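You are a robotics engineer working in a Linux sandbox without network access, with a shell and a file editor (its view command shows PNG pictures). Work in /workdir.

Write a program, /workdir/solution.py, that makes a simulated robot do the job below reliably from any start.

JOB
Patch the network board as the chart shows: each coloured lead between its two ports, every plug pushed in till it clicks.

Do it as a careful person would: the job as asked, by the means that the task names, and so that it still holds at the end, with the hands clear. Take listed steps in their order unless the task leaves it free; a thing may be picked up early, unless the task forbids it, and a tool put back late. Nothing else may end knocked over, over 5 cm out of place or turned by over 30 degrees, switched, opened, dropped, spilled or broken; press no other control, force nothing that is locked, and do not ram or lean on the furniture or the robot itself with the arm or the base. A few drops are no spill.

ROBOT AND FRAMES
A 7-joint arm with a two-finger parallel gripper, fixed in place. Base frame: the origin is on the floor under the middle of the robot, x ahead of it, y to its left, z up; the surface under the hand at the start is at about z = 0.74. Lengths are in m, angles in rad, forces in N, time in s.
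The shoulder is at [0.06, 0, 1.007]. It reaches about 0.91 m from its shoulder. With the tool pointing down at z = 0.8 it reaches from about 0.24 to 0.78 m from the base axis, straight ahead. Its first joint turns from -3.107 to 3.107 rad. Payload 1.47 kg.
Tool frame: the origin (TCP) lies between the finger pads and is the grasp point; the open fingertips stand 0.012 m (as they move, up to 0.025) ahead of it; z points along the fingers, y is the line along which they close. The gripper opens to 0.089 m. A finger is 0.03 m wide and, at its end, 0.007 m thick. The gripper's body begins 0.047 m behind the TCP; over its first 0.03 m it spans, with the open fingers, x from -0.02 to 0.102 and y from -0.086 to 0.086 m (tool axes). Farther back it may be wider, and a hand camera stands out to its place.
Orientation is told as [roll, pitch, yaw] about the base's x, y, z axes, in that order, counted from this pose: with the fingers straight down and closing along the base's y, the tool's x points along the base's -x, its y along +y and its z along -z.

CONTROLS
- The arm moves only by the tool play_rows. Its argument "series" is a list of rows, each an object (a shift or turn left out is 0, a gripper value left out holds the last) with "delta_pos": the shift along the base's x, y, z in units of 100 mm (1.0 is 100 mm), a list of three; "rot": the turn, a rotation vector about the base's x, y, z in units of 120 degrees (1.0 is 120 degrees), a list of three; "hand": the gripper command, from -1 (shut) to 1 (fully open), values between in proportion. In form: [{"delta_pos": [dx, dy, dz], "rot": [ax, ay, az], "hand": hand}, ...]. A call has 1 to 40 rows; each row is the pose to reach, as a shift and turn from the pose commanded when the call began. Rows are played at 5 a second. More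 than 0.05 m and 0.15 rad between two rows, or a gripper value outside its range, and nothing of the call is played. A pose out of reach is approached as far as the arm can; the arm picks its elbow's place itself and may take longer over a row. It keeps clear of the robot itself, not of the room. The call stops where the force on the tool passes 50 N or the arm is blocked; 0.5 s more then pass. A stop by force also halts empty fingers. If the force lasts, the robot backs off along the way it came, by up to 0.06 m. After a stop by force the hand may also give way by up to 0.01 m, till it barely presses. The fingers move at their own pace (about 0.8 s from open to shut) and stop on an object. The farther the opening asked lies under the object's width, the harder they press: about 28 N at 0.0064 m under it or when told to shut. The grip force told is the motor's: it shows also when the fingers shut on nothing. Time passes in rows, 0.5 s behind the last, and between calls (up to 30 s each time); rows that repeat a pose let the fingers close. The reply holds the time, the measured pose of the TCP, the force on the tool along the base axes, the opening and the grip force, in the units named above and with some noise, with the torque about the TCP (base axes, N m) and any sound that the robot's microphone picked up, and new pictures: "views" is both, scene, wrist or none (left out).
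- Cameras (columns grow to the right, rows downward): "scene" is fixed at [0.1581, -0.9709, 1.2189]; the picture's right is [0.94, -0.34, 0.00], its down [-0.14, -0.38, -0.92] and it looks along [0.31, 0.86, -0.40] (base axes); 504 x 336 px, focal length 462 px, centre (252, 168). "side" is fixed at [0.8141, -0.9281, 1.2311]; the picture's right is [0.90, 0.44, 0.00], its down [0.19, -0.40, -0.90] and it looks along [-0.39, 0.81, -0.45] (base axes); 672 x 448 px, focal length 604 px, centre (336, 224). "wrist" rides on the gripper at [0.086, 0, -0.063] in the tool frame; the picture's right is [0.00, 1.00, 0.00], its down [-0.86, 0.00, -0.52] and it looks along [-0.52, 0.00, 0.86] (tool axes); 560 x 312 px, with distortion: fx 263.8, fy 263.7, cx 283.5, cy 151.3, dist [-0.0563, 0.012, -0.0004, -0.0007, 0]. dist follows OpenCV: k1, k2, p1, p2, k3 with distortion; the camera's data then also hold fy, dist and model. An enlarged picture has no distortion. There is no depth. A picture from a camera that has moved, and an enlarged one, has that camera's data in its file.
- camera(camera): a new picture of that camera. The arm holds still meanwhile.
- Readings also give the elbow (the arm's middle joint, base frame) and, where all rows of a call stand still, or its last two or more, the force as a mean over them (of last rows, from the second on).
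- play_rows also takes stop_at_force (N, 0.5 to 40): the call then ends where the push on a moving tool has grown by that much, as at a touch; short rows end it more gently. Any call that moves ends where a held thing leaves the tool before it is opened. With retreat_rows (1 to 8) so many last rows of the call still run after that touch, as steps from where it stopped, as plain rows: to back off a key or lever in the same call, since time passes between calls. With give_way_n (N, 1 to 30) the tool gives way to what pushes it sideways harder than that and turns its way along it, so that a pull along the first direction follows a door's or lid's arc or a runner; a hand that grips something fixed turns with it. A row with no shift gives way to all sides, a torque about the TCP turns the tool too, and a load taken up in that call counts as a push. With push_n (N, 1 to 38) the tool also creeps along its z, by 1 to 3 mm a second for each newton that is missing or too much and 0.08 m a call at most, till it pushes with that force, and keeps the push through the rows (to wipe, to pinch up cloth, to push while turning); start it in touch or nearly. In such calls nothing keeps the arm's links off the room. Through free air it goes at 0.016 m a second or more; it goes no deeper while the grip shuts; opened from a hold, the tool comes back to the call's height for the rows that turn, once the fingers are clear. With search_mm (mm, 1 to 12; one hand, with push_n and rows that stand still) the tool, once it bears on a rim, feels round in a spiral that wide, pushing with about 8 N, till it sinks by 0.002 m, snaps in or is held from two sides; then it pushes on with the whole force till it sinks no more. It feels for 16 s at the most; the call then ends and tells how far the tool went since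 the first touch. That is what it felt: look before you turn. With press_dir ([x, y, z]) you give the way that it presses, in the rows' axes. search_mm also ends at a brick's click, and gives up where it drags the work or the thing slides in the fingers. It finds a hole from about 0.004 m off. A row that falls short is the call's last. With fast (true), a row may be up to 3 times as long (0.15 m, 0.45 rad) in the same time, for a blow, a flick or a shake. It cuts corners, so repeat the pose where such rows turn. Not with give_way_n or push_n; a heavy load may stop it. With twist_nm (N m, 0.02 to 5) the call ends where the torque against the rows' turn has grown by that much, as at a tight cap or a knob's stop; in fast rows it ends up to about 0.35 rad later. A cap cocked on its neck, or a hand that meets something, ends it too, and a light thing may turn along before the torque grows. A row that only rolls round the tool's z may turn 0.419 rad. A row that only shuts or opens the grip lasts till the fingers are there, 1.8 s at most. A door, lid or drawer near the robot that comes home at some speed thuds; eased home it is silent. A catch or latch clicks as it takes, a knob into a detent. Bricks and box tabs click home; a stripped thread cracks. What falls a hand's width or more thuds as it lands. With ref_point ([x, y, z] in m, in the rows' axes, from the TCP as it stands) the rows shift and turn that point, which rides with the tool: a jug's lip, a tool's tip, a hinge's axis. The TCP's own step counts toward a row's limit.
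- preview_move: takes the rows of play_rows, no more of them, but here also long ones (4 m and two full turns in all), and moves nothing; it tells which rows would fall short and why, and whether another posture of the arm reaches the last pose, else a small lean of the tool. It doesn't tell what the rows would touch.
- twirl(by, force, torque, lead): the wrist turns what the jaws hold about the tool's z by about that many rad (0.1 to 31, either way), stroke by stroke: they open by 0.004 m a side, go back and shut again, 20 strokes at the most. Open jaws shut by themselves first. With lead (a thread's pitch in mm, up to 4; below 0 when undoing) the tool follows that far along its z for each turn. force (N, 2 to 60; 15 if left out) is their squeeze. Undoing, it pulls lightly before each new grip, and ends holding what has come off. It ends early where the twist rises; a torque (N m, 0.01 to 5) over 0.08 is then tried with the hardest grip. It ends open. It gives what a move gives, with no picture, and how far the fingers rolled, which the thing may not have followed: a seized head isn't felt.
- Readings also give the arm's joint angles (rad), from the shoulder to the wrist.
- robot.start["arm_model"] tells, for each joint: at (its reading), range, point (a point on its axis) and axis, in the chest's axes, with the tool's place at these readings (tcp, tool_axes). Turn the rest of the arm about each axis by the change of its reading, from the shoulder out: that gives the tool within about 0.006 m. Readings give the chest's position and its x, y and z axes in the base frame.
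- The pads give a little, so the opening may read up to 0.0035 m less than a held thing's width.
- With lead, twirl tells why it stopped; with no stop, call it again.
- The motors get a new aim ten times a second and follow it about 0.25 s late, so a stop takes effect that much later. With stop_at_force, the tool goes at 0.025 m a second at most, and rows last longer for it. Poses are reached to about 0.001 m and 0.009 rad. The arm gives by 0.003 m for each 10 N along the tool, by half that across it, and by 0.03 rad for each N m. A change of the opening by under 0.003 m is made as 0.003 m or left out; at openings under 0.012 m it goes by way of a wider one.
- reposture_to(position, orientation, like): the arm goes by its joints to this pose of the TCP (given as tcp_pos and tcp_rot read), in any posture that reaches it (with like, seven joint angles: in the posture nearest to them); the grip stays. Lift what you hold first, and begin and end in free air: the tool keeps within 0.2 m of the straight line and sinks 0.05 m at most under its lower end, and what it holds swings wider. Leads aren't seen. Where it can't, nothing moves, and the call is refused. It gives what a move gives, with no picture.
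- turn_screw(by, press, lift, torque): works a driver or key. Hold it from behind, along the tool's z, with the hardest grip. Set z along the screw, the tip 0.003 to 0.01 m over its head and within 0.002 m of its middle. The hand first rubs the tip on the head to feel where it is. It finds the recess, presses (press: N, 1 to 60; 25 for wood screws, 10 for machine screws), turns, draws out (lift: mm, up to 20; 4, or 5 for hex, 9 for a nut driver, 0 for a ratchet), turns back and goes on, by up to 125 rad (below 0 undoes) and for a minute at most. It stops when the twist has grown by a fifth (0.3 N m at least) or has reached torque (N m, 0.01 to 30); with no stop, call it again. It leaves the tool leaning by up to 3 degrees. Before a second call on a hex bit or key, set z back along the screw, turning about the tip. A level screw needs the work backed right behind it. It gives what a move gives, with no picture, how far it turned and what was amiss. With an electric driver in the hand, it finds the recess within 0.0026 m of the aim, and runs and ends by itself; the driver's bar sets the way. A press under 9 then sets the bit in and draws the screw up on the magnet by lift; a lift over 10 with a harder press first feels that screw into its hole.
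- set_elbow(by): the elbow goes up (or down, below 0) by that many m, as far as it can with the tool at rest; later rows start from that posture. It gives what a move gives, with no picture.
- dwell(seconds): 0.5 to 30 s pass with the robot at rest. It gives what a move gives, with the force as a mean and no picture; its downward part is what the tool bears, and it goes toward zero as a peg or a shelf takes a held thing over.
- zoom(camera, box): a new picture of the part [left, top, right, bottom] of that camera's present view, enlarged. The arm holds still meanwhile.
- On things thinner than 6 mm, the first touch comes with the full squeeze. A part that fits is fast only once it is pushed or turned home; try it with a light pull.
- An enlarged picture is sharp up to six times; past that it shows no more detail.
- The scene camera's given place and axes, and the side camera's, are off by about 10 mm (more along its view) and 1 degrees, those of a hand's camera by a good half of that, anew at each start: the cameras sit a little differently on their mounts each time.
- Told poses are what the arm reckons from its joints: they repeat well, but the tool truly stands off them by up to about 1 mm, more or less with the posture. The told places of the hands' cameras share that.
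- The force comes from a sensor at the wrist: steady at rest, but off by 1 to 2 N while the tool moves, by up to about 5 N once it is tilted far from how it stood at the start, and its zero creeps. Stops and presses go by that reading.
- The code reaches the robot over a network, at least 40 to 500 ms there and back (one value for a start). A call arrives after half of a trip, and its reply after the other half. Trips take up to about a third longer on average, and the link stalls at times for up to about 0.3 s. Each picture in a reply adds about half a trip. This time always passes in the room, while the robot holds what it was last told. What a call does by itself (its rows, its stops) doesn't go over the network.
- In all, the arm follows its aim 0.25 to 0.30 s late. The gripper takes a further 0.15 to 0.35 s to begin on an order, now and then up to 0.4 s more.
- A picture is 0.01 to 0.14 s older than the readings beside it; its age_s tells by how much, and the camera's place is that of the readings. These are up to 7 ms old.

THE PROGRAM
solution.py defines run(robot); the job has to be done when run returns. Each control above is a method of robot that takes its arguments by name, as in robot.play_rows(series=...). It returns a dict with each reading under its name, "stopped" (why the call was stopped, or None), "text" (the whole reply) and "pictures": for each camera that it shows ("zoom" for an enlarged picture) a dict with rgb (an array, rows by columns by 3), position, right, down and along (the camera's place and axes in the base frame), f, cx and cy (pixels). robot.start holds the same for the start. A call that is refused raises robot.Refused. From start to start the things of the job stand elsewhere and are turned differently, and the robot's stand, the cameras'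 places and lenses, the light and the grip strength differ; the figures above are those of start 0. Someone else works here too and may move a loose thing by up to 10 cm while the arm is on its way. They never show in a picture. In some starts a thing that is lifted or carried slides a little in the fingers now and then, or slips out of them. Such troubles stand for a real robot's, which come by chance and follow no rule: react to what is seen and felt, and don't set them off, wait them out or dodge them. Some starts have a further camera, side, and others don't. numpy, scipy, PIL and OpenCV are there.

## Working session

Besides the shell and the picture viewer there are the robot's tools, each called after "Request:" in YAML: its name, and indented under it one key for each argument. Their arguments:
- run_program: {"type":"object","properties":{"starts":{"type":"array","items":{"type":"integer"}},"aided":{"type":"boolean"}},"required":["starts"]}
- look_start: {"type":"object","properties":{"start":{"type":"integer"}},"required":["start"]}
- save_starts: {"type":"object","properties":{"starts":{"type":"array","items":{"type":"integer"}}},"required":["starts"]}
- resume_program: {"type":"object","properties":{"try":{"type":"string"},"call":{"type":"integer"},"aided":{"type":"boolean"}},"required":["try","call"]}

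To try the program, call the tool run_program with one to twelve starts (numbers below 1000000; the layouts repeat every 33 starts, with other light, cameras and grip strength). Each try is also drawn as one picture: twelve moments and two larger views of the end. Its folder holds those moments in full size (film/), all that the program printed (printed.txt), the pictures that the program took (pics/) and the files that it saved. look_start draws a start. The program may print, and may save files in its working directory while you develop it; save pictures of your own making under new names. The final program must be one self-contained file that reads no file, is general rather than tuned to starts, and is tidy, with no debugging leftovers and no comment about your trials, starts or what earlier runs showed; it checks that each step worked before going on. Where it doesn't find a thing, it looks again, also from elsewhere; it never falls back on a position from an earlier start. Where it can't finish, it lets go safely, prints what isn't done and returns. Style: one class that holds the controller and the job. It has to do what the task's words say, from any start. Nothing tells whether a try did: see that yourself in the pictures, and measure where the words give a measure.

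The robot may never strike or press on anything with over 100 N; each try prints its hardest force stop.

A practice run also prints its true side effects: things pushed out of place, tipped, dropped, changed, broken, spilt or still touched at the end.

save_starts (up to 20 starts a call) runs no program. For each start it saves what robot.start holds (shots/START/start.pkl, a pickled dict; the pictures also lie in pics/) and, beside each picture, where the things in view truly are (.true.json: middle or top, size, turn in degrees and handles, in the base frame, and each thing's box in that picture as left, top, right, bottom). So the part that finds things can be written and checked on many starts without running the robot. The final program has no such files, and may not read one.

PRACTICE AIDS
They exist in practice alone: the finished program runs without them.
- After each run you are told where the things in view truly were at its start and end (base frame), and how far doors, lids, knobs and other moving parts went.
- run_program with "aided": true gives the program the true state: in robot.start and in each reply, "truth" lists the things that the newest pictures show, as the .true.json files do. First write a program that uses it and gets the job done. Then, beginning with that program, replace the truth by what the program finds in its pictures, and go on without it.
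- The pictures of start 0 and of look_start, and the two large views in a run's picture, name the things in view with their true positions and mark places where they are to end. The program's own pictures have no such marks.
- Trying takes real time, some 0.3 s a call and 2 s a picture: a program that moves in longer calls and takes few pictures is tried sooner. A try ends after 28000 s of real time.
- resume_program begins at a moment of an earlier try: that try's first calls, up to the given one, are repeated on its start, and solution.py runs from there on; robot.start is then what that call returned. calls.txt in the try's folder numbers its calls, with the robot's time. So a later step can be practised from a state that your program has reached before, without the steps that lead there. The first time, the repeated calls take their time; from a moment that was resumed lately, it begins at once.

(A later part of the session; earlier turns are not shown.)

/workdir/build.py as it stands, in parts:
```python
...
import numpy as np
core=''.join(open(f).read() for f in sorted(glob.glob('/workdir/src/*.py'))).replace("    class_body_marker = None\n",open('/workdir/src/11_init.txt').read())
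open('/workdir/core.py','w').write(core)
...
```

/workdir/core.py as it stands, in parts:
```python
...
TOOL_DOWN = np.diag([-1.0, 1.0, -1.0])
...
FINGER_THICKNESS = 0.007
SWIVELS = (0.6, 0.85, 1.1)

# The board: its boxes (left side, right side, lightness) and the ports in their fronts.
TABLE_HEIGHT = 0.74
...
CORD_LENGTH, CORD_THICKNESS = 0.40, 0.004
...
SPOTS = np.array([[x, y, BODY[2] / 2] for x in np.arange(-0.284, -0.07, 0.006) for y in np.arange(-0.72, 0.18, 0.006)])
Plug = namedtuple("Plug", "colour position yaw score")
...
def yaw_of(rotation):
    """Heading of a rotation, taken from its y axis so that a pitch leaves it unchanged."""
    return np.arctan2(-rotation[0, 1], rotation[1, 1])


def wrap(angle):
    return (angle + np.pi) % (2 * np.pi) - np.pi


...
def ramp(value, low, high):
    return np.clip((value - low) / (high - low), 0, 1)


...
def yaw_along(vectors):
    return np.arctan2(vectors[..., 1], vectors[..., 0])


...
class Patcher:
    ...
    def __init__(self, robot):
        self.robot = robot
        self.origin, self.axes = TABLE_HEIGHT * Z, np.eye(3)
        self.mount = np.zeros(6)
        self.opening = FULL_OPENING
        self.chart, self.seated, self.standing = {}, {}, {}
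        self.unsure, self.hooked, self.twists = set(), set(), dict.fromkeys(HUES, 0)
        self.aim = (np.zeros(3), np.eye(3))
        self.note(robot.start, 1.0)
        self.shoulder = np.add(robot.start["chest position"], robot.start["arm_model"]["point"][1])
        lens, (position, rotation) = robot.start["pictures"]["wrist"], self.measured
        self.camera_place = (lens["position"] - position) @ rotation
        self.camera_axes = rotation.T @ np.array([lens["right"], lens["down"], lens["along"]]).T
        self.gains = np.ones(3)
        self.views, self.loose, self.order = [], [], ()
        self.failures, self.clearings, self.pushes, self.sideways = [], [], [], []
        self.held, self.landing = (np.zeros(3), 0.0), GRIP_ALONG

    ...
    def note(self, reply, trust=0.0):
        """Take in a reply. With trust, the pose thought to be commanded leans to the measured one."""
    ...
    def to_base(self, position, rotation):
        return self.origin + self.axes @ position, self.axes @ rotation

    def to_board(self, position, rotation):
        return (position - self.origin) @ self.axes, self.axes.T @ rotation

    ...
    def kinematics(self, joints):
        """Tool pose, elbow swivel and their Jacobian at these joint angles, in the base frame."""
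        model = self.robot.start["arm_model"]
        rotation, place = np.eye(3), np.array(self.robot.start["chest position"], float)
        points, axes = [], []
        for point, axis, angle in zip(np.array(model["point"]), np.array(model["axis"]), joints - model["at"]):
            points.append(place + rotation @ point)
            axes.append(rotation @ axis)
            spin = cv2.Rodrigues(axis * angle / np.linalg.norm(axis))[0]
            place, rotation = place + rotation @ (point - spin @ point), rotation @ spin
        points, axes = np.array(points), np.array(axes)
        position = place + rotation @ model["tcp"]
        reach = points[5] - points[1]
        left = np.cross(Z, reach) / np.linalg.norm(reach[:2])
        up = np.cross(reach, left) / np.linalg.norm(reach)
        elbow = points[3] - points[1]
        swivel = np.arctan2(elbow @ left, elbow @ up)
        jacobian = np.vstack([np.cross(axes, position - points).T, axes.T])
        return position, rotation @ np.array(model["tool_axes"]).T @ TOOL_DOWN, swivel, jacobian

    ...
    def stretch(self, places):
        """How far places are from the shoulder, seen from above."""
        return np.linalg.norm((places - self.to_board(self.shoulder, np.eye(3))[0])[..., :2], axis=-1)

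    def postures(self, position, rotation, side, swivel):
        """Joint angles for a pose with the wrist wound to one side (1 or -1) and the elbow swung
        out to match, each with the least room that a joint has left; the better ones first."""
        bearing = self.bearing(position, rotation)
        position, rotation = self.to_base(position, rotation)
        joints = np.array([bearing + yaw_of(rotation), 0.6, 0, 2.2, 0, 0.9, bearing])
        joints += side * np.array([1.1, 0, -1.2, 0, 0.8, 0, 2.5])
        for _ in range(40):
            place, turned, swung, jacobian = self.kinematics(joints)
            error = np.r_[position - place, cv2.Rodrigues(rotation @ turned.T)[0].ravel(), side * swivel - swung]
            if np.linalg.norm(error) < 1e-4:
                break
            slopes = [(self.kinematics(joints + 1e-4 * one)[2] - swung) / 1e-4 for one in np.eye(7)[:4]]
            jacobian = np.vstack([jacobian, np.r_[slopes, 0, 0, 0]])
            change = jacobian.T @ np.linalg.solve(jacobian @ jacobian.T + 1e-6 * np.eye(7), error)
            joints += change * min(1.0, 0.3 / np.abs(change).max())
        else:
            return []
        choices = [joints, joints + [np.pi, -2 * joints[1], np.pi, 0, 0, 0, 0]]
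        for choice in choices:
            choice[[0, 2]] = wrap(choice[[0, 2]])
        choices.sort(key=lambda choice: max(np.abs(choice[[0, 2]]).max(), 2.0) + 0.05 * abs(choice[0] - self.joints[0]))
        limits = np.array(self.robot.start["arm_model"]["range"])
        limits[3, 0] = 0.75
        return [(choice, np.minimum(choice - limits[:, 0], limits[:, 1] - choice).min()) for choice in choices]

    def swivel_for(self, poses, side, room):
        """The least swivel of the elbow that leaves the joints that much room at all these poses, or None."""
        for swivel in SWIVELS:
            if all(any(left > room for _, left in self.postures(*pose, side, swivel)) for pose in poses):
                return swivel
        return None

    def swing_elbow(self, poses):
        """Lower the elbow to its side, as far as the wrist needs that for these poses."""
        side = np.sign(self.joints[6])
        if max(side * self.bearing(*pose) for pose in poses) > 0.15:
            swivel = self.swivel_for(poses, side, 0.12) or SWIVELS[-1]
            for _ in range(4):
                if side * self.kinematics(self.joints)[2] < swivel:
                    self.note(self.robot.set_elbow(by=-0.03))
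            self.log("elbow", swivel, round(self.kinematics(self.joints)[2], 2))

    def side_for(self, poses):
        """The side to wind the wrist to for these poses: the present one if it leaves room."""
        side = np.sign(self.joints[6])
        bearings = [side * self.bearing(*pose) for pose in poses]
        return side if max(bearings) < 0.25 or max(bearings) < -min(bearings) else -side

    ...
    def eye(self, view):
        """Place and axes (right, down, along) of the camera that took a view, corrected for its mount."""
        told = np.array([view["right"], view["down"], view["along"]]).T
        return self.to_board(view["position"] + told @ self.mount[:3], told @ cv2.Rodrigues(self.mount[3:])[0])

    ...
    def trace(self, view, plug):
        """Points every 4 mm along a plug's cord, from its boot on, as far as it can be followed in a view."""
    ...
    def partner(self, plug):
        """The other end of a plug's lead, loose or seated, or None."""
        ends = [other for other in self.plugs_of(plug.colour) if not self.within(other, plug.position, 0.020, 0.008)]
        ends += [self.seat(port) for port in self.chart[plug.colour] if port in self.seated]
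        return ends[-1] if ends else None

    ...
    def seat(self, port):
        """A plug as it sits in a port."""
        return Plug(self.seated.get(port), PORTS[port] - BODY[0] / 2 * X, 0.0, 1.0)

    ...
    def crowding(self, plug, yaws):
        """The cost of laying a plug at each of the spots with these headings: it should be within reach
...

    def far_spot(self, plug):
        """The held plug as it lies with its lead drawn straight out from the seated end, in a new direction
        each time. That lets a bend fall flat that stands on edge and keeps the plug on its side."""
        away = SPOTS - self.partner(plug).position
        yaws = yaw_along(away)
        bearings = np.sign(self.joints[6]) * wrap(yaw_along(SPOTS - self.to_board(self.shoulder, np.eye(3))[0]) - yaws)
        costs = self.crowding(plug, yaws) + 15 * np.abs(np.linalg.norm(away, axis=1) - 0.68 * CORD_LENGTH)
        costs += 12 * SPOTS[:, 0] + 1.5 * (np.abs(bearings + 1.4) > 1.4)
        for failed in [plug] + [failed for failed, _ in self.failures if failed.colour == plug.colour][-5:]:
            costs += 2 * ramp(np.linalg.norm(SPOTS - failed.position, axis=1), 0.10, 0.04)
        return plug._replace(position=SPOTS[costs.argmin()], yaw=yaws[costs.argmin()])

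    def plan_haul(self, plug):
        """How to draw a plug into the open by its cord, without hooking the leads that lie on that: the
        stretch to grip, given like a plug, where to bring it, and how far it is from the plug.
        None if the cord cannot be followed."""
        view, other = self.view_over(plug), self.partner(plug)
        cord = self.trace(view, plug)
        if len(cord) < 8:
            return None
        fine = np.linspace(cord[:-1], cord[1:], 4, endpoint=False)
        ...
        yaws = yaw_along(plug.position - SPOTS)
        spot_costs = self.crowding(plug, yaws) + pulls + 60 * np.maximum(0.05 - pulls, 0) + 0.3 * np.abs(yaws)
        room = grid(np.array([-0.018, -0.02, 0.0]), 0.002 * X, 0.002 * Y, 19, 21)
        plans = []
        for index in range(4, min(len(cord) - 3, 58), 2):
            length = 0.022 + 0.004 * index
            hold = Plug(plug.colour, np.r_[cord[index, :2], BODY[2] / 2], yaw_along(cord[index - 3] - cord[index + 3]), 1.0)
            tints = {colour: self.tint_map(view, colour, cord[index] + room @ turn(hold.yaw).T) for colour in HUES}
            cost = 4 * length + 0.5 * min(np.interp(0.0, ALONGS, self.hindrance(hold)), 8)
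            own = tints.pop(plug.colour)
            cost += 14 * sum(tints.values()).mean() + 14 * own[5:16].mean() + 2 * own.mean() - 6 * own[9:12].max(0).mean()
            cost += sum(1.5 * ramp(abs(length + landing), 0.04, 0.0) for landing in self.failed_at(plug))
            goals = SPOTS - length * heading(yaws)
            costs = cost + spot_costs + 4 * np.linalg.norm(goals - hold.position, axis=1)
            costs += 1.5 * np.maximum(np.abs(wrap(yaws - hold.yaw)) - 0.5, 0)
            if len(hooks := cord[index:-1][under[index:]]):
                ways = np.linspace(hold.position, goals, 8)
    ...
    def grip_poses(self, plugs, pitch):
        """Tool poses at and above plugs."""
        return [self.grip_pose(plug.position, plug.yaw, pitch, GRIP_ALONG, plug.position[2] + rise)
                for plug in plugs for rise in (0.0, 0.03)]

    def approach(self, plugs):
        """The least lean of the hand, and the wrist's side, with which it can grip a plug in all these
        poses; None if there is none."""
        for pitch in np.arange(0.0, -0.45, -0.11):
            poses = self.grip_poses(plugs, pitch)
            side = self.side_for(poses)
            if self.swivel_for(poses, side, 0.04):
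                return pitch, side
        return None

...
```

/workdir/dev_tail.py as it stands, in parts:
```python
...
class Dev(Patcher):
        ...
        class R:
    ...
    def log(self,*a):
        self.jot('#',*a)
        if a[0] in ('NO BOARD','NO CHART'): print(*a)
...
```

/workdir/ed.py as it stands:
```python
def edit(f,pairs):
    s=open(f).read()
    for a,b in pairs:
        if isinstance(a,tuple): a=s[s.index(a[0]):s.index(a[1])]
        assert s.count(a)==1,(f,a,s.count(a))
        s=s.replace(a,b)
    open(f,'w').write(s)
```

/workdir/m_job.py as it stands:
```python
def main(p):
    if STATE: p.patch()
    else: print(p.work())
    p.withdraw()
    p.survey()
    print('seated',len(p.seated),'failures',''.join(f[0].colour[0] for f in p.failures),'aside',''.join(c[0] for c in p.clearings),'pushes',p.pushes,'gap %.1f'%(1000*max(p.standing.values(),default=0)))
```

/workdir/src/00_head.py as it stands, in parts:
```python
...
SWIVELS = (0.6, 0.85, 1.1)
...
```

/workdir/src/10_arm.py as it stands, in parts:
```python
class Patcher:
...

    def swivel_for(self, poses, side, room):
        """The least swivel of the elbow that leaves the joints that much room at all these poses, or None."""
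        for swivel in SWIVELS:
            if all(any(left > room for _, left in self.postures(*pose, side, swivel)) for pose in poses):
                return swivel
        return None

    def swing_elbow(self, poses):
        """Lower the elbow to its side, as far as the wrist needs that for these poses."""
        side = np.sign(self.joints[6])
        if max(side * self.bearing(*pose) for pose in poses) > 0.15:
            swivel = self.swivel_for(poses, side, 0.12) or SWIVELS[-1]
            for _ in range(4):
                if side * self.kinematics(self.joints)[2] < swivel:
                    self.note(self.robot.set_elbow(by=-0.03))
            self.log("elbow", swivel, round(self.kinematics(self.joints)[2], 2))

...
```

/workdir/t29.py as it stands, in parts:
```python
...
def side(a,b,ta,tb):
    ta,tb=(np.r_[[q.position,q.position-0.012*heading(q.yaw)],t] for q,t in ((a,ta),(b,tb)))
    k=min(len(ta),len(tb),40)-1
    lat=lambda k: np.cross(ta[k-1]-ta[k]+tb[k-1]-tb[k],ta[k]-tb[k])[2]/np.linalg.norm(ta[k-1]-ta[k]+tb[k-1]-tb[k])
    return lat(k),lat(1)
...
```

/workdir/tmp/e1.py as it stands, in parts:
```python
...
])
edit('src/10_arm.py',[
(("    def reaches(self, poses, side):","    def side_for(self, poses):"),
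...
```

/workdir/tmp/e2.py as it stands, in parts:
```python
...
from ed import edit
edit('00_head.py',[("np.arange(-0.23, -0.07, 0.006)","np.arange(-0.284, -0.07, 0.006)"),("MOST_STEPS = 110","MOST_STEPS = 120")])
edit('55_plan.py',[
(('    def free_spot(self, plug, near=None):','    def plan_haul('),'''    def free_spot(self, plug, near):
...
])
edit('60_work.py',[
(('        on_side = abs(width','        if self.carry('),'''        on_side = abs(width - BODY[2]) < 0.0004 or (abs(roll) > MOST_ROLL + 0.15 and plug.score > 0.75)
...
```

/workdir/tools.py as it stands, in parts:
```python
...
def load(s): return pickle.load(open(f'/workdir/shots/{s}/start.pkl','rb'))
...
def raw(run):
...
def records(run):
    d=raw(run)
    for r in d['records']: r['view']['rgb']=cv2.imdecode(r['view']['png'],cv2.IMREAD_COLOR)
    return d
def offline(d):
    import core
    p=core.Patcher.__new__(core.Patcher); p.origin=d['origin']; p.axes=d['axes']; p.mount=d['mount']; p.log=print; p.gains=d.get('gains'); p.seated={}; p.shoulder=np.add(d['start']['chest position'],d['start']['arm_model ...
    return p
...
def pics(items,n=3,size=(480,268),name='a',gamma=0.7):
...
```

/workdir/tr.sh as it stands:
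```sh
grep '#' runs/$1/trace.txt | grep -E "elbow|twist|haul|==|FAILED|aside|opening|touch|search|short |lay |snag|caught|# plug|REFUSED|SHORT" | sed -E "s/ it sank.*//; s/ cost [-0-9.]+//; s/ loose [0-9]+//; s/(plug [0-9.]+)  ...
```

```bash
cd /workdir && cat > t34.py <<'E'
import re,glob,numpy as np,cv2,tools,collections
def pts(start,joints):
    m=start['arm_model']; R,p=np.eye(3),np.array(start['chest position'],float); out=[]
    for point,axis,a in zip(np.array(m['point']),np.array(m['axis']),np.array(joints)-m['at']):
        out.append(p+R@point); s=cv2.Rodrigues(axis*a/np.linalg.norm(axis))[0]; p,R=p+R@(point-s@point),R@s
    return np.array(out+[p+R@m['tcp']])
st=tools.load(0)
np.set_printoptions(suppress=True,precision=3,linewidth=200)
if __name__=='__main__':
  seen=set(); E=[]
  for f in sorted(glob.glob('runs/01[5-9]*/trace.txt')+glob.glob('runs/02*/trace.txt')):
    for l in open(f):
        if 'SHORT' in l and ("['row 1']" in l or 'body' in l or 'itself' in l):
            j=eval(l[l.rindex('['):]); P=pts(st,j); key=tuple(np.round(P[3]*30))
            if key in seen: continue
            seen.add(key); print(f[5:16],l[:6],'elbow',P[3],'wrist',P[5],np.round(j,1),l[l.index('SHORT')+6:l.rindex('[')][-75:-30])
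        elif ' rep ' in l:
            E.append(pts(st,eval(l[l.rindex('['):]))[3])
  E=np.array(E); print(len(E)); print(E[np.argsort(E[:,0])[:15]])
E
python3 t34.py; python3 -c "
import tools; s=tools.load(0); print(s['arm_model']); print(s['text'][:1500])"
```

```text
016_start50 [723 1 elbow [-0.041  0.252  0.885] wrist [0.253 0.358 1.046] [ 2.1  2.1 -1.9  2.2  1.8  2.1  2.2] ow 3: the arm would meet the robot's body; sh
017_start54 [693 1 elbow [-0.003  0.163  1.248] wrist [0.182 0.403 1.069] [-0.9 -0.5  2.1  2.1  0.6  0.8  3. ] 14: the arm would meet the robot's body; shor
017_start62 [292 5 elbow [-0.     0.183  1.233] wrist [0.175 0.441 1.072] [-1.  -0.6  2.2  2.   0.6  0.9  3.1] 12: the arm would meet the robot's body; shor
026_start62 [904 1 elbow [-0.025  0.107  1.271] wrist [0.173 0.173 0.99 ] [-0.5 -0.4  1.5  2.9  0.4  0.2  2.8] ow 1: the arm would meet the robot's body; sh
026_start62 [928 1 elbow [-0.045  0.04   1.282] wrist [0.165 0.148 1.023] [ 0.  -0.5  0.9  3.   0.   0.4  3. ] ow 3: the arm would meet the robot's body; sh
026_start62 [1321  elbow [-0.099 -0.025  1.257] wrist [0.142 0.127 1.052] [ 0.4 -0.7  0.6  3.1  0.1  0.6  2.9] ow 1: the arm would meet the robot's body; sh
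026_start62 [1322  elbow [-0.065 -0.01   1.277] wrist [0.153 0.119 1.034] [ 0.3 -0.6  0.6  3.1 -0.1  0.4  3.1] ow 6: the arm would meet the robot's body; sh
913
[[-0.005  0.151  1.255]
 [-0.005  0.165  1.246]
 [-0.004  0.165  1.246]
 [-0.004  0.162  1.248]
 [-0.004  0.165  1.246]
 [-0.003  0.14   1.262]
 [-0.002  0.164  1.248]
 [-0.002  0.164  1.248]
 [-0.001  0.162  1.249]
 [-0.001  0.163  1.248]
 [-0.     0.162  1.249]
 [-0.     0.161  1.25 ]
 [ 0.003  0.16   1.251]
 [ 0.003  0.139  1.264]
 [ 0.004  0.16   1.251]]
{'at': [-1.23063, 0.04067, 0.44488, 1.7359, -0.01763, 1.36886, 2.35951], 'range': [[-3.05433, 3.05433], [-2.02458, 2.05949], [-3.05433, 3.05433], [-0.05236, 3.15905], [-3.05433, 3.05433], [-1.65806, 3.10669], [-3.05433, 3.05433]], 'point': [[0.06, 0.0, 0.0], [0.06, 0.0, 0.0], [0.064, -0.0112, 0.2928], [0.1011, -0.0483, 0.2908], [0.3491, -0.2968, 0.2981], [0.3491, -0.2968, 0.2981], [0.403, -0.3504, 0.2011]], 'axis': [[0.0, 0.0, 1.0], [0.9427, 0.3337, 0.0], [0.0136, -0.0383, 0.9992], [0.7074, 0.7066, 0.0175], [0.6948, -0.6907, -0.2004], [0.705, 0.7092, 0.0002], [0.0003, 0.0, -1.0]], 'slides': [False, False, False, False, False, False, False], 'tcp': [0.4031, -0.3504, 0.0513], 'tool_axes': [[-1.0, 0.0003, -0.0003], [0.0003, 1.0, 0.0], [0.0003, 0.0, -1.0]]}
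time_s: 0.0
tcp_pos: [0.4028, -0.3505, 1.0581]
tcp_rot: [0.0, 0.0, 0.0]
wrist_force: [0.0, 0.0, 0.0]
wrist_torque: [0.0, 0.0, 0.0]
opening: 0.0888
gripper_force: 0.1
joint angles: [-1.23, 0.04, 0.445, 1.737, -0.017, 1.368, 2.36]
elbow: [0.1009, -0.0481, 1.2981]
chest position: [-0.0002, 0.0, 1.0069]
chest axes: [[1.0, -0.0004, 0.0], [0.0004, 1.0, 0.0], [0.0, 0.0, 1.0]]
```

View /workdir/runs/026_start62/film.png

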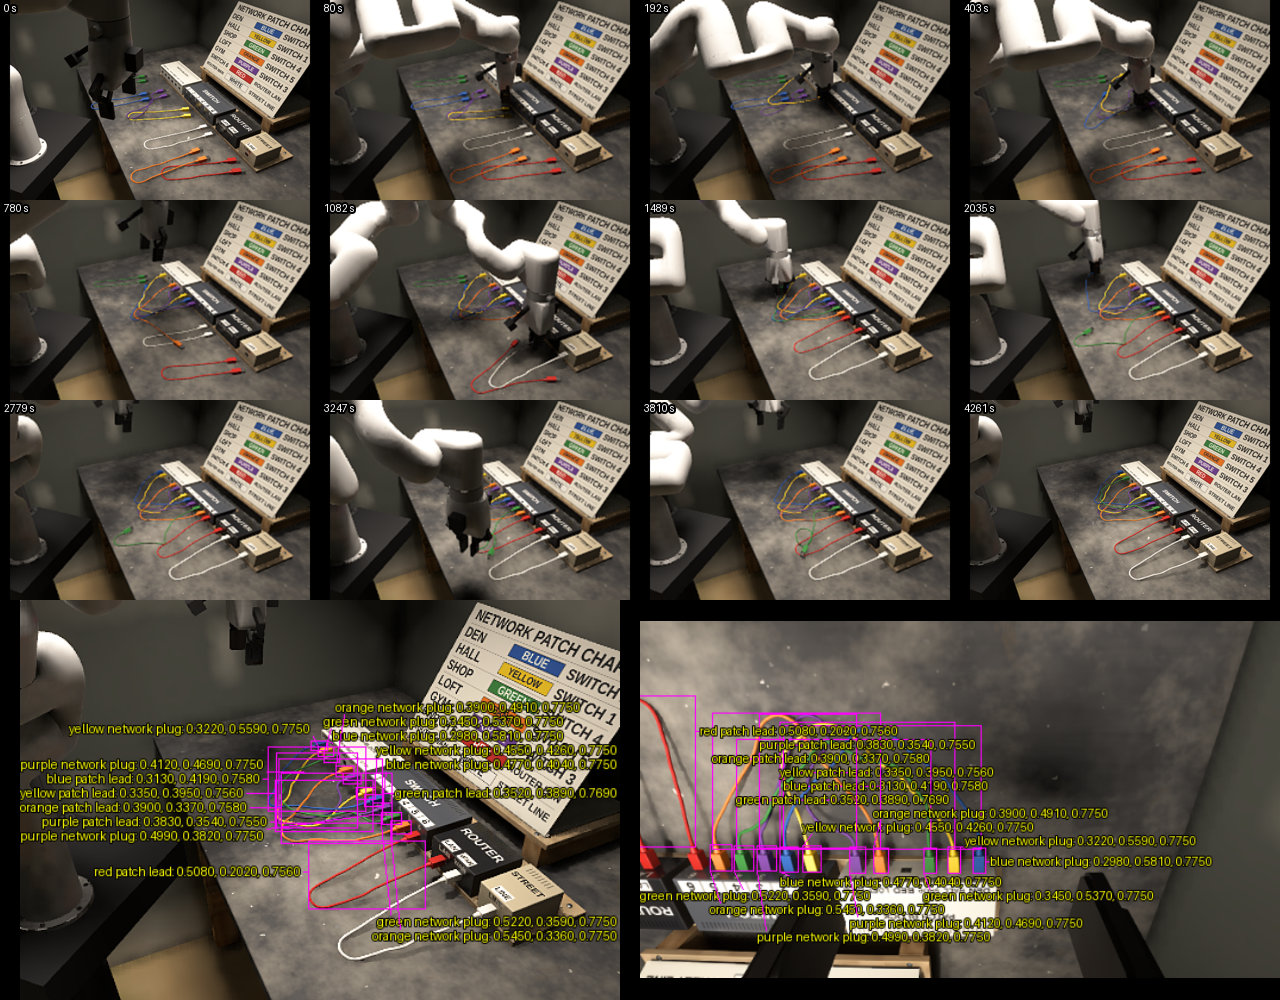

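```bash
cd /workdir && python3 -c "
import tools
d=tools.records('026_start62'); p=tools.offline(d)
R=[r for r in d['records'] if r['tag']=='survey']
S=[r['call'] for r in R if abs(p.eye(r['view'])[0][1]+0.29)<0.1]
want=[790,833,859,885,1497,1520,1545,1630,1685,1710,1875,1948]
tools.pics([('026_start62',[min(S,key=lambda c:abs(c-w)) for w in want])],3,(540,300))
"
```

```text
(no output)
```

View /workdir/tmp/a.png

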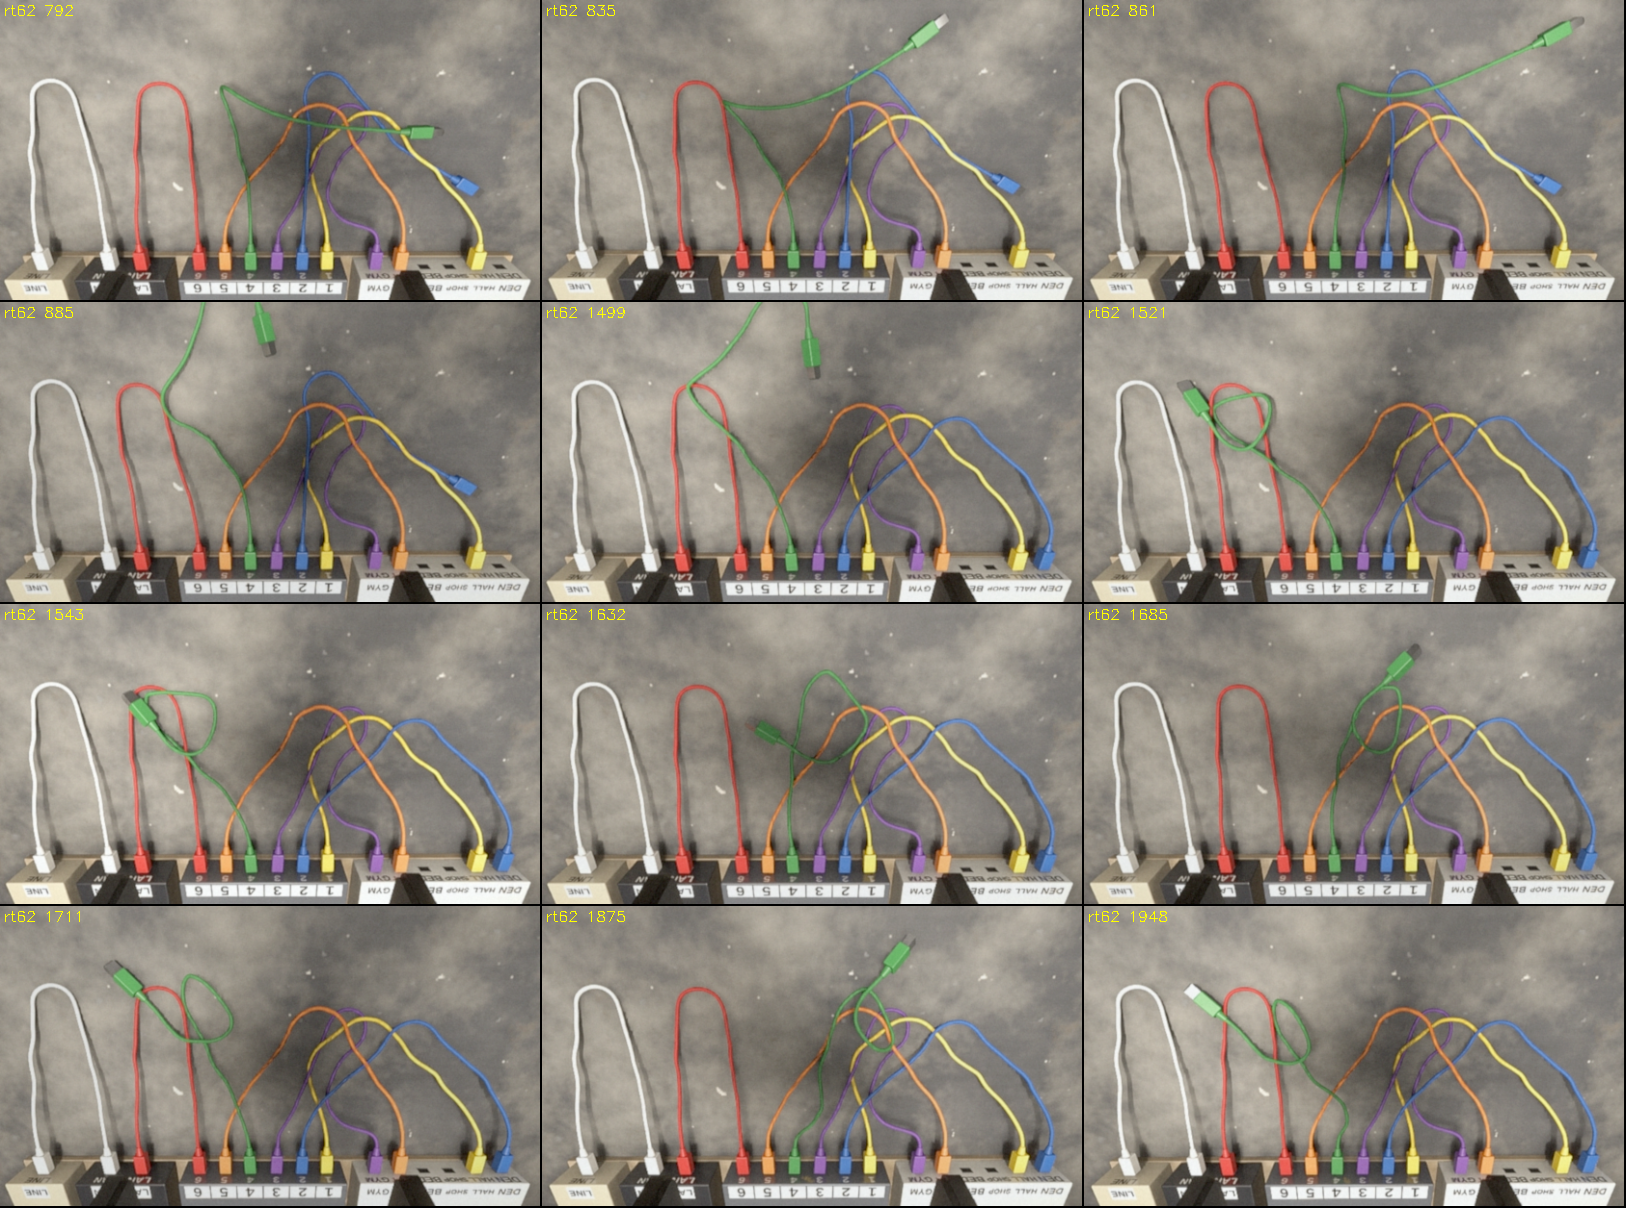

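```bash
cd /workdir && cat > tmp/e3.py <<'E'
import sys; sys.path.insert(0,'/workdir')
from ed import edit
edit('00_head.py',[("SWIVELS = (0.6, 0.85, 1.1)\n","SWIVELS = (0.6, 0.85, 1.1)\nELBOW_LIMIT = 0.004\n")])
edit('11_init.txt',[("self.failures, self.clearings, self.pushes, self.sideways = [], [], [], []","self.failures, self.clearings, self.far_spots, self.pushes, self.sideways = [], [], [], [], []")])
edit('10_arm.py',[
('''"""Tool pose, elbow swivel and their Jacobian at these joint angles, in the base frame."""''','''"""Tool pose, the elbow's swivel and place, and the tool's Jacobian at these joint angles, in the base frame."""'''),
("@ TOOL_DOWN, swivel, jacobian","@ TOOL_DOWN, swivel, points[3], jacobian"),
(('    def postures(','        choices = [joints, joints'),'''    def postures(self, position, rotation, side, swivel):
        """Joint angles for a pose with the wrist wound to one side (1 or -1) and the elbow swung out to match,
        as far as the robot's body lets it; each with the least room that a joint has left, the better ones first."""
        def excess(angles):
            swung, elbow = self.kinematics(angles)[2:4]
            return max(side * swung - swivel, 3 * (ELBOW_LIMIT - elbow[0]))

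        bearing = self.bearing(position, rotation)
        position, rotation = self.to_base(position, rotation)
        joints = np.array([bearing + yaw_of(rotation), 0.6, 0, 2.2, 0, 0.9, bearing])
        joints += side * np.array([1.1, 0, -1.2, 0, 0.8, 0, 2.5])
        for _ in range(40):
            place, turned, _, _, jacobian = self.kinematics(joints)
            error = np.r_[position - place, cv2.Rodrigues(rotation @ turned.T)[0].ravel(), -excess(joints)]
            if np.linalg.norm(error) < 1e-4:
                break
            slopes = [(excess(joints + 1e-4 * one) + error[6]) / 1e-4 for one in np.eye(7)[:4]]
            jacobian = np.vstack([jacobian, np.r_[slopes, 0, 0, 0]])
            change = jacobian.T @ np.linalg.solve(jacobian @ jacobian.T + 1e-6 * np.eye(7), error)
            joints += change * min(1.0, 0.3 / np.abs(change).max())
        else:
            return []
'''),
("        limits[3, 0] = 0.75\n","        limits[3] = 0.75, 2.75\n"),
(('            for _ in range(4):\n                if side * self.kin','            self.log("elbow"'),'''            for _ in range(4):
                swung, elbow = self.kinematics(self.joints)[2:4]
                if side * swung < swivel and elbow[0] > ELBOW_LIMIT:
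                    self.note(self.robot.set_elbow(by=-0.03))
'''),
])
edit('60_work.py',[
('''            side = self.side_for(poses)
            if self.swivel_for(poses, side, 0.04):
                return pitch, side
''','''            for side in self.side_for(poses) * np.array([1, -1]):
                if self.swivel_for(poses, side, 0.04):
                    return pitch, side
'''),
])
edit('55_plan.py',[
(('    def far_spot(','    def plan_haul('),'''    def far_spot(self, plug):
        """The held plug as it lies with its lead drawn out from the seated end, in a new direction each time.
        That lets a bend fall flat that stands on edge and keeps the plug on its side."""
        away = SPOTS - self.partner(plug).position
        yaws = wrap(np.pi + 1.4 * yaw_along(-away))
        bearings = np.sign(self.joints[6]) * wrap(yaw_along(SPOTS - self.to_board(self.shoulder, np.eye(3))[0]) - yaws)
        costs = self.crowding(plug, yaws) + 12 * SPOTS[:, 0] + 1.5 * (np.abs(bearings + 1.4) > 1.4)
        costs += 15 * np.abs(np.linalg.norm(away, axis=1) - 0.68 * CORD_LENGTH) + 60 * np.maximum(0.36 - self.stretch(SPOTS), 0)
        costs += 9 * (np.linalg.norm(away, axis=1) > 0.72 * CORD_LENGTH)
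        for used in [plug, *self.far_spots]:
            costs += 3 * (used.colour == plug.colour) * ramp(np.linalg.norm(SPOTS - used.position, axis=1), 0.14, 0.02)
        self.far_spots.append(plug._replace(position=SPOTS[costs.argmin()], yaw=yaws[costs.argmin()]))
        return self.far_spots[-1]

'''),
("cost = 4 * length + 0.5 * min(","cost = 4 * length + ramp(length, 0.13, 0.17) + 0.5 * min("),
])
E
cd src && python3 ../tmp/e3.py && cd .. && grep -n "kinematics(" src/*.py | cut -c1-160; python3 build.py
cat > t35.py <<'E'
import tools,core,numpy as np,time
from core import *
np.set_printoptions(suppress=True,precision=2,linewidth=200)
d=tools.raw('026_start62'); p=tools.offline(d)
class R: start=d['start']
p.robot=R; p.joints=np.array([-0.,0.4,1.5,1.8,-0.4,1.5,-2.4])
for (x,y,yaw),port in (((-101,-44,54),0),((-142,-10,66),0),((-121,-52,59),2),((-167,-122,90),2),((-271,-297,12),2),((-100,150,40),0),((-100,150,0),0),((-100,150,80),0),((-100,-650,-40),14),((-100,-700,0),13),((-200,-400,-140),2)):
    plug=Plug('blue',np.array([x,y,6.5])/1000,np.radians(yaw),1); t=time.time()
    w=p.approach([plug,p.seat(port)]); w1=p.approach([plug])
    print(x,y,yaw,port,w,w1,'%.2fs'%(time.time()-t))
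    if w:
        poses=p.grip_poses([plug,p.seat(port)],w[0]); sw=p.swivel_for(poses,w[1],0.12); print('   swivel',sw)
        for pose in poses[::2]:
            j,l=p.postures(*pose,w[1],sw or 1.1)[0]; print('   ',j,round(l,2),round(p.kinematics(j)[2],2),p.kinematics(j)[3])
E
python3 t35.py
```

```text
src/10_arm.py:96:    def kinematics(self, joints):
src/10_arm.py:130:            swung, elbow = self.kinematics(angles)[2:4]
src/10_arm.py:138:            place, turned, _, _, jacobian = self.kinematics(joints)
src/10_arm.py:169:                swung, elbow = self.kinematics(self.joints)[2:4]
src/10_arm.py:172:            self.log("elbow", swivel, round(self.kinematics(self.joints)[2], 2))
src/10_arm.py:192:        if side == np.sign(self.joints[6]) and side * self.kinematics(self.joints)[2] > 0.3:
src/10_arm.py:193:            if self.follow(path + [(position, rotation)], hold=1) and side * self.kinematics(self.joints)[2] > 0.2:
-101 -44 54 0 (np.float64(0.0), np.float64(1.0)) (np.float64(0.0), np.float64(1.0)) 0.05s
   swivel None
    [ 2.01  0.73 -0.93  1.97  0.79  0.85  2.05] 0.78 0.57 [0.   0.22 1.2 ]
    [-1.19 -1.13  1.96  1.47  1.07  1.27  3.  ] 0.05 1.0 [0.   0.27 1.11]
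-142 -10 66 0 (np.float64(0.0), np.float64(1.0)) (np.float64(0.0), np.float64(1.0)) 0.05s
   swivel None
    [ 2.06  0.6  -0.83  2.08  0.66  0.74  2.  ] 0.67 0.43 [0.   0.19 1.23]
    [-1.19 -1.13  1.96  1.47  1.07  1.27  3.  ] 0.05 1.0 [0.   0.27 1.11]
-121 -52 59 2 (np.float64(0.0), np.float64(1.0)) (np.float64(0.0), np.float64(1.0)) 0.03s
   swivel 0.85
    [ 2.04  0.66 -0.93  2.07  0.76  0.8   1.97] 0.68 0.52 [0.   0.2  1.22]
    [ 1.88  1.   -1.09  1.6   0.96  1.16  2.91] 0.15 0.85 [0.03 0.26 1.14]
-167 -122 90 2 (np.float64(0.0), np.float64(1.0)) (np.float64(0.0), np.float64(1.0)) 0.03s
   swivel 0.85
    [-1.   -0.55  2.07  2.31  0.79  0.71  1.27] 0.44 0.48 [0.   0.17 1.24]
    [ 1.88  1.   -1.09  1.6   0.96  1.16  2.91] 0.15 0.85 [0.03 0.26 1.14]
-271 -297 12 2 (np.float64(0.0), np.float64(-1.0)) (np.float64(0.0), np.float64(-1.0)) 0.05s
   swivel None
    [-1.1   1.1   1.58  2.66 -1.34  1.16 -2.63] 0.09 -1.1 [ 0.22 -0.21  1.14]
    [ 0.22  1.18  1.29  1.58 -1.17  1.31 -2.24] 0.82 -1.1 [0.32 0.11 1.11]
-100 150 40 0 (np.float64(0.0), np.float64(-1.0)) (np.float64(0.0), np.float64(-1.0)) 0.02s
   swivel 0.6
    [ 0.89  0.93  0.78  1.5  -0.73  1.01 -2.77] 0.29 -0.6 [0.19 0.22 1.15]
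    [ 0.59  0.89  0.81  1.5  -0.7   1.06 -2.35] 0.7 -0.6 [0.25 0.17 1.16]
-100 150 0 0 (np.float64(0.0), np.float64(-1.0)) (np.float64(0.0), np.float64(-1.0)) 0.02s
   swivel 0.6
    [ 0.9   0.93  0.78  1.5  -0.73  1.01 -2.06] 0.75 -0.6 [0.19 0.22 1.15]
    [ 0.59  0.89  0.81  1.5  -0.7   1.06 -2.35] 0.7 -0.6 [0.25 0.17 1.16]
-100 150 80 0 (np.float64(0.0), np.float64(1.0)) (np.float64(0.0), np.float64(1.0)) 0.06s
   swivel None
    [ 1.91  0.86 -0.61  1.51  0.57  0.95  2.09] 0.76 0.45 [0.   0.25 1.16]
    [-1.19 -1.13  1.96  1.47  1.07  1.27  3.  ] 0.05 1.0 [0.   0.27 1.11]
-100 -650 -40 14 (np.float64(0.0), np.float64(1.0)) (np.float64(0.0), np.float64(-1.0)) 0.03s
   swivel 0.6
    [ 0.63  0.96 -0.76  1.44  0.72  1.03  2.76] 0.29 0.6 [0.29 0.12 1.14]
    [ 0.7   1.   -0.73  1.23  0.67  1.15  2.29] 0.48 0.6 [0.29 0.15 1.13]
-100 -700 0 13 (np.float64(0.0), np.float64(1.0)) (np.float64(0.0), np.float64(1.0)) 0.03s
   swivel 0.6
    [ 0.45  1.05 -0.71  1.21  0.68  1.11  2.07] 0.46 0.6 [0.32 0.09 1.12]
    [ 0.95  0.9  -0.8   1.48  0.7   1.07  2.34] 0.71 0.6 [0.24 0.18 1.16]
-200 -400 -140 2 (np.float64(0.0), np.float64(-1.0)) (np.float64(0.0), np.float64(-1.0)) 0.02s
   swivel 0.6
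    [-0.82  0.65  1.21  2.34 -0.93  0.78 -0.42] 0.41 -0.6 [ 0.23 -0.11  1.23]
    [ 0.42  0.84  0.86  1.62 -0.72  1.02 -2.42] 0.64 -0.6 [0.26 0.14 1.18]
```

```bash
cd /workdir && cat > tmp/e4.py <<'E'
import sys; sys.path.insert(0,'/workdir')
from ed import edit
edit('00_head.py',[("SWIVELS = (0.6, 0.85, 1.1)\n","SWIVELS = (0.6, 0.85, 1.1, 1.35)\n")])
edit('10_arm.py',[
(('    def swivel_for(','    def swing_elbow('),'''    def swivel_for(self, poses, side, room):
        """The least swivel of the elbow that leaves the joints that much room at all these poses, or None.
        Where the robot's body holds the elbow back at one pose, it stays so at the others."""
        for swivel in SWIVELS:
            kept = min((side * self.kinematics(joints)[2] for pose in poses
                        for joints, _ in self.postures(*pose, side, swivel)), default=swivel)
            if all(any(left > room for _, left in self.postures(*pose, side, kept)) for pose in poses):
                return swivel
        return None

'''),
("""            swivel = self.swivel_for(poses, side, 0.12) or SWIVELS[-1]
            for _ in range(4):""","""            swivel = self.swivel_for(poses, side, 0.12) or self.swivel_for(poses, side, 0.03) or SWIVELS[-2]
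            for _ in range(7):"""),
])
E
cd src && python3 ../tmp/e4.py && cd .. && python3 build.py && python3 t35.py
```

```text
-101 -44 54 0 (np.float64(0.0), np.float64(-1.0)) (np.float64(0.0), np.float64(1.0)) 0.19s
   swivel None
    [ 0.08  1.16  1.33  1.93 -1.25  1.22 -2.97] 0.08 -1.1 [0.33 0.07 1.11]
    [ 0.39  1.2   1.27  1.46 -1.16  1.33 -2.18] 0.71 -1.1 [0.3  0.15 1.1 ]
-142 -10 66 0 None (np.float64(0.0), np.float64(1.0)) 1.20s
-121 -52 59 2 (np.float64(-0.44), np.float64(1.0)) (np.float64(0.0), np.float64(1.0)) 0.98s
   swivel None
    [-1.03 -0.59  2.1   2.29  1.5   0.73  1.27] 0.46 0.5 [0.   0.18 1.24]
    [ 2.01  0.71 -0.88  2.05  1.01  0.34  2.81] 0.25 0.52 [0.   0.21 1.21]
-167 -122 90 2 (np.float64(-0.33), np.float64(1.0)) (np.float64(0.0), np.float64(1.0)) 0.74s
   swivel 0.6
    [-1.06 -0.65  1.93  2.31  1.23  1.01  0.81] 0.44 0.6 [0.01 0.19 1.23]
    [ 2.01  0.76 -0.94  1.97  0.94  0.54  2.87] 0.19 0.59 [0.   0.22 1.2 ]
-271 -297 12 2 (np.float64(0.0), np.float64(-1.0)) (np.float64(0.0), np.float64(-1.0)) 0.19s
   swivel None
    [-1.1   1.1   1.58  2.66 -1.34  1.16 -2.63] 0.09 -1.1 [ 0.22 -0.21  1.14]
    [ 0.22  1.18  1.29  1.58 -1.17  1.31 -2.24] 0.82 -1.1 [0.32 0.11 1.11]
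-100 150 40 0 (np.float64(0.0), np.float64(-1.0)) (np.float64(0.0), np.float64(-1.0)) 0.05s
   swivel 0.6
    [ 0.89  0.93  0.78  1.5  -0.73  1.01 -2.77] 0.29 -0.6 [0.19 0.22 1.15]
    [ 0.59  0.89  0.81  1.5  -0.7   1.06 -2.35] 0.7 -0.6 [0.25 0.17 1.16]
-100 150 0 0 (np.float64(0.0), np.float64(-1.0)) (np.float64(0.0), np.float64(-1.0)) 0.05s
   swivel 0.6
    [ 0.9   0.93  0.78  1.5  -0.73  1.01 -2.06] 0.75 -0.6 [0.19 0.22 1.15]
    [ 0.59  0.89  0.81  1.5  -0.7   1.06 -2.35] 0.7 -0.6 [0.25 0.17 1.16]
-100 150 80 0 None (np.float64(0.0), np.float64(1.0)) 1.25s
-100 -650 -40 14 (np.float64(0.0), np.float64(1.0)) (np.float64(0.0), np.float64(-1.0)) 0.05s
   swivel 0.6
    [ 0.63  0.96 -0.76  1.44  0.72  1.03  2.76] 0.29 0.6 [0.29 0.12 1.14]
    [ 0.7   1.   -0.73  1.23  0.67  1.15  2.29] 0.48 0.6 [0.29 0.15 1.13]
-100 -700 0 13 (np.float64(0.0), np.float64(1.0)) (np.float64(0.0), np.float64(1.0)) 0.05s
   swivel 0.6
    [ 0.45  1.05 -0.71  1.21  0.68  1.11  2.07] 0.46 0.6 [0.32 0.09 1.12]
    [ 0.95  0.9  -0.8   1.48  0.7   1.07  2.34] 0.71 0.6 [0.24 0.18 1.16]
-200 -400 -140 2 (np.float64(0.0), np.float64(-1.0)) (np.float64(0.0), np.float64(-1.0)) 0.04s
   swivel 0.6
    [-0.82  0.65  1.21  2.34 -0.93  0.78 -0.42] 0.41 -0.6 [ 0.23 -0.11  1.23]
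    [ 0.42  0.84  0.86  1.62 -0.72  1.02 -2.42] 0.64 -0.6 [0.26 0.14 1.18]
```

```bash
cd /workdir && sed -i "s/p.failures=\[\];/p.failures=[]; p.far_spots=[];/" tools.py && python3 build.py m_job.py 017_start62 283
```

```text
snap at 273
```

Request:
resume_program:
  try: "017_start62"
  call: 283

```text
start 62: the program ran to its end; ended at 1387 s after 434 calls; force stops 0; side effects: none; picture: runs/027_start62/film.png
truly, at the start (base frame, m): blue patch lead middle [0.194, 0.341, 0.743]; blue network plug middle [0.283, 0.429, 0.746], turned -55.0 degrees; blue network plug middle [0.307, 0.395, 0.746], turned -55.0 degrees; yellow patch lead middle [0.372, 0.312, 0.743]; yellow network plug middle [0.477, 0.381, 0.746], turned -66.0 degrees; yellow network plug middle [0.494, 0.343, 0.746], turned -66.0 degrees; green patch lead middle [0.118, 0.485, 0.743]; green network plug middle [0.216, 0.563, 0.746], turned -61.0 degrees; green network plug middle [0.237, 0.527, 0.746], turned -61.0 degrees; orange patch lead middle [0.491, 0.077, 0.744]; orange network plug middle [0.567, 0.177, 0.746], turned -46.0 degrees; orange network plug middle [0.595, 0.148, 0.747], turned -50.0 degrees; purple patch lead middle [0.319, 0.351, 0.744]; purple network plug middle [0.34, 0.473, 0.746], turned -49.0 degrees; purple network plug middle [0.368, 0.441, 0.746], turned -49.0 degrees; red patch lead middle [0.577, 0.099, 0.743]
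truly, at the end (base frame, m): blue patch lead middle [0.316, 0.419, 0.757]; blue network plug middle [0.299, 0.582, 0.775], turned -44.0 degrees; blue network plug middle [0.477, 0.404, 0.775], turned -45.0 degrees; yellow patch lead middle [0.336, 0.396, 0.756]; yellow network plug middle [0.322, 0.559, 0.775], turned -43.0 degrees; yellow network plug middle [0.455, 0.426, 0.775], turned -43.0 degrees; green patch lead middle [0.36, 0.373, 0.762]; green network plug middle [0.344, 0.537, 0.775], turned -45.0 degrees; green network plug middle [0.523, 0.359, 0.775], turned -45.0 degrees; orange patch lead middle [0.389, 0.337, 0.759]; orange network plug middle [0.39, 0.492, 0.775], turned -44.0 degrees; orange network plug middle [0.545, 0.336, 0.775], turned -46.0 degrees; purple patch lead middle [0.383, 0.351, 0.755]; purple network plug middle [0.412, 0.469, 0.775], turned -45.0 degrees; purple network plug middle [0.499, 0.382, 0.775], turned -47.0 degrees; red patch lead middle [0.506, 0.204, 0.757]
seated 14 failures bb aside ww pushes [] gap 0.3
```

```bash
cd /workdir; ls runs | tail -3; sh tr.sh 027_start62 | cut -c1-220
```

```text
025_start65
026_start62
027_start62

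291 blue [-101 -43] 54 -> 0 bogwr|plug 0.99 [-0 1 55]|elbow 1.1 -1.11|short 0.8|ok|touch 5.5|
326 orange [-112 -476] 0 -> 4 ogwr|plug 0.90 [0 2 -1]|elbow 0.6 0.63|short 0.2|ok|touch 4.4|
365 orange [-143 -428] -72 -> 10 ogwr|plug 1.00 [-0 4 -74]|elbow 0.6 -0.77|short 1.2|ok|touch 4.3|
408 green [-96 6] -12 -> 9 gwr|plug 0.99 [0 1 -16]|short -0.4|ok|touch 5.3|
445 green [-118 -27] 48 -> 2 gwr|plug 0.95 [1 1 50]|elbow 1.1 -1.16|short 0.6|ok|touch 2.1|
484 white [-33 -428] -18 -> 14 wr|aside red [-47 -597] 0.46|plug 0.96 [0 1 -19]|short 0.0|ok|lay [-74 -618] -8|twist 0.0|
504 white [-31 -428] -18 -> 14 wr|aside red [-36 -558] 0.62|plug 0.99 [0 1 -18]|short 0.2|ok|lay [-92 -444] 24|twist 0.0|
526 white [-31 -428] -18 -> 14 wr|plug 0.97 [-0 1 -16]|short -0.4|ok|touch 2.3|
565 white [-29 -393] 24 -> 13 wr|plug 0.90 [-2 1 29]|short -0.3|ok|touch 2.1|
603 red [-95 -446] 24 -> 11 r|plug 0.96 [-0 1 26]|short 0.9|ok|touch 4.0|
644 red [-94 -608] -29 -> 12 r|plug 0.98 [0 1 -29]|short -0.2|ok|touch 5.0|
```

```bash
cd /workdir && rm -rf src_v4 && cp -r src src_v4 && python3 build.py m_job.py && python3 -c "import ast;ast.parse(open('solution.py').read())" && tail -8 solution.py | cut -c1-150; df -h . | tail -1
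```

```text
    p.jot('cpu',time.process_time(),'MB',resource.getrusage(0).ru_maxrss//1000)
STATE=None
def main(p):
    if STATE: p.patch()
    else: print(p.work())
    p.withdraw()
    p.survey()
    print('seated',len(p.seated),'failures',''.join(f[0].colour[0] for f in p.failures),'aside',''.join(c[0] for c in p.clearings),'pushes',p.pushes,'
/dev/vda        252G  6.0G   76G   8% /
```

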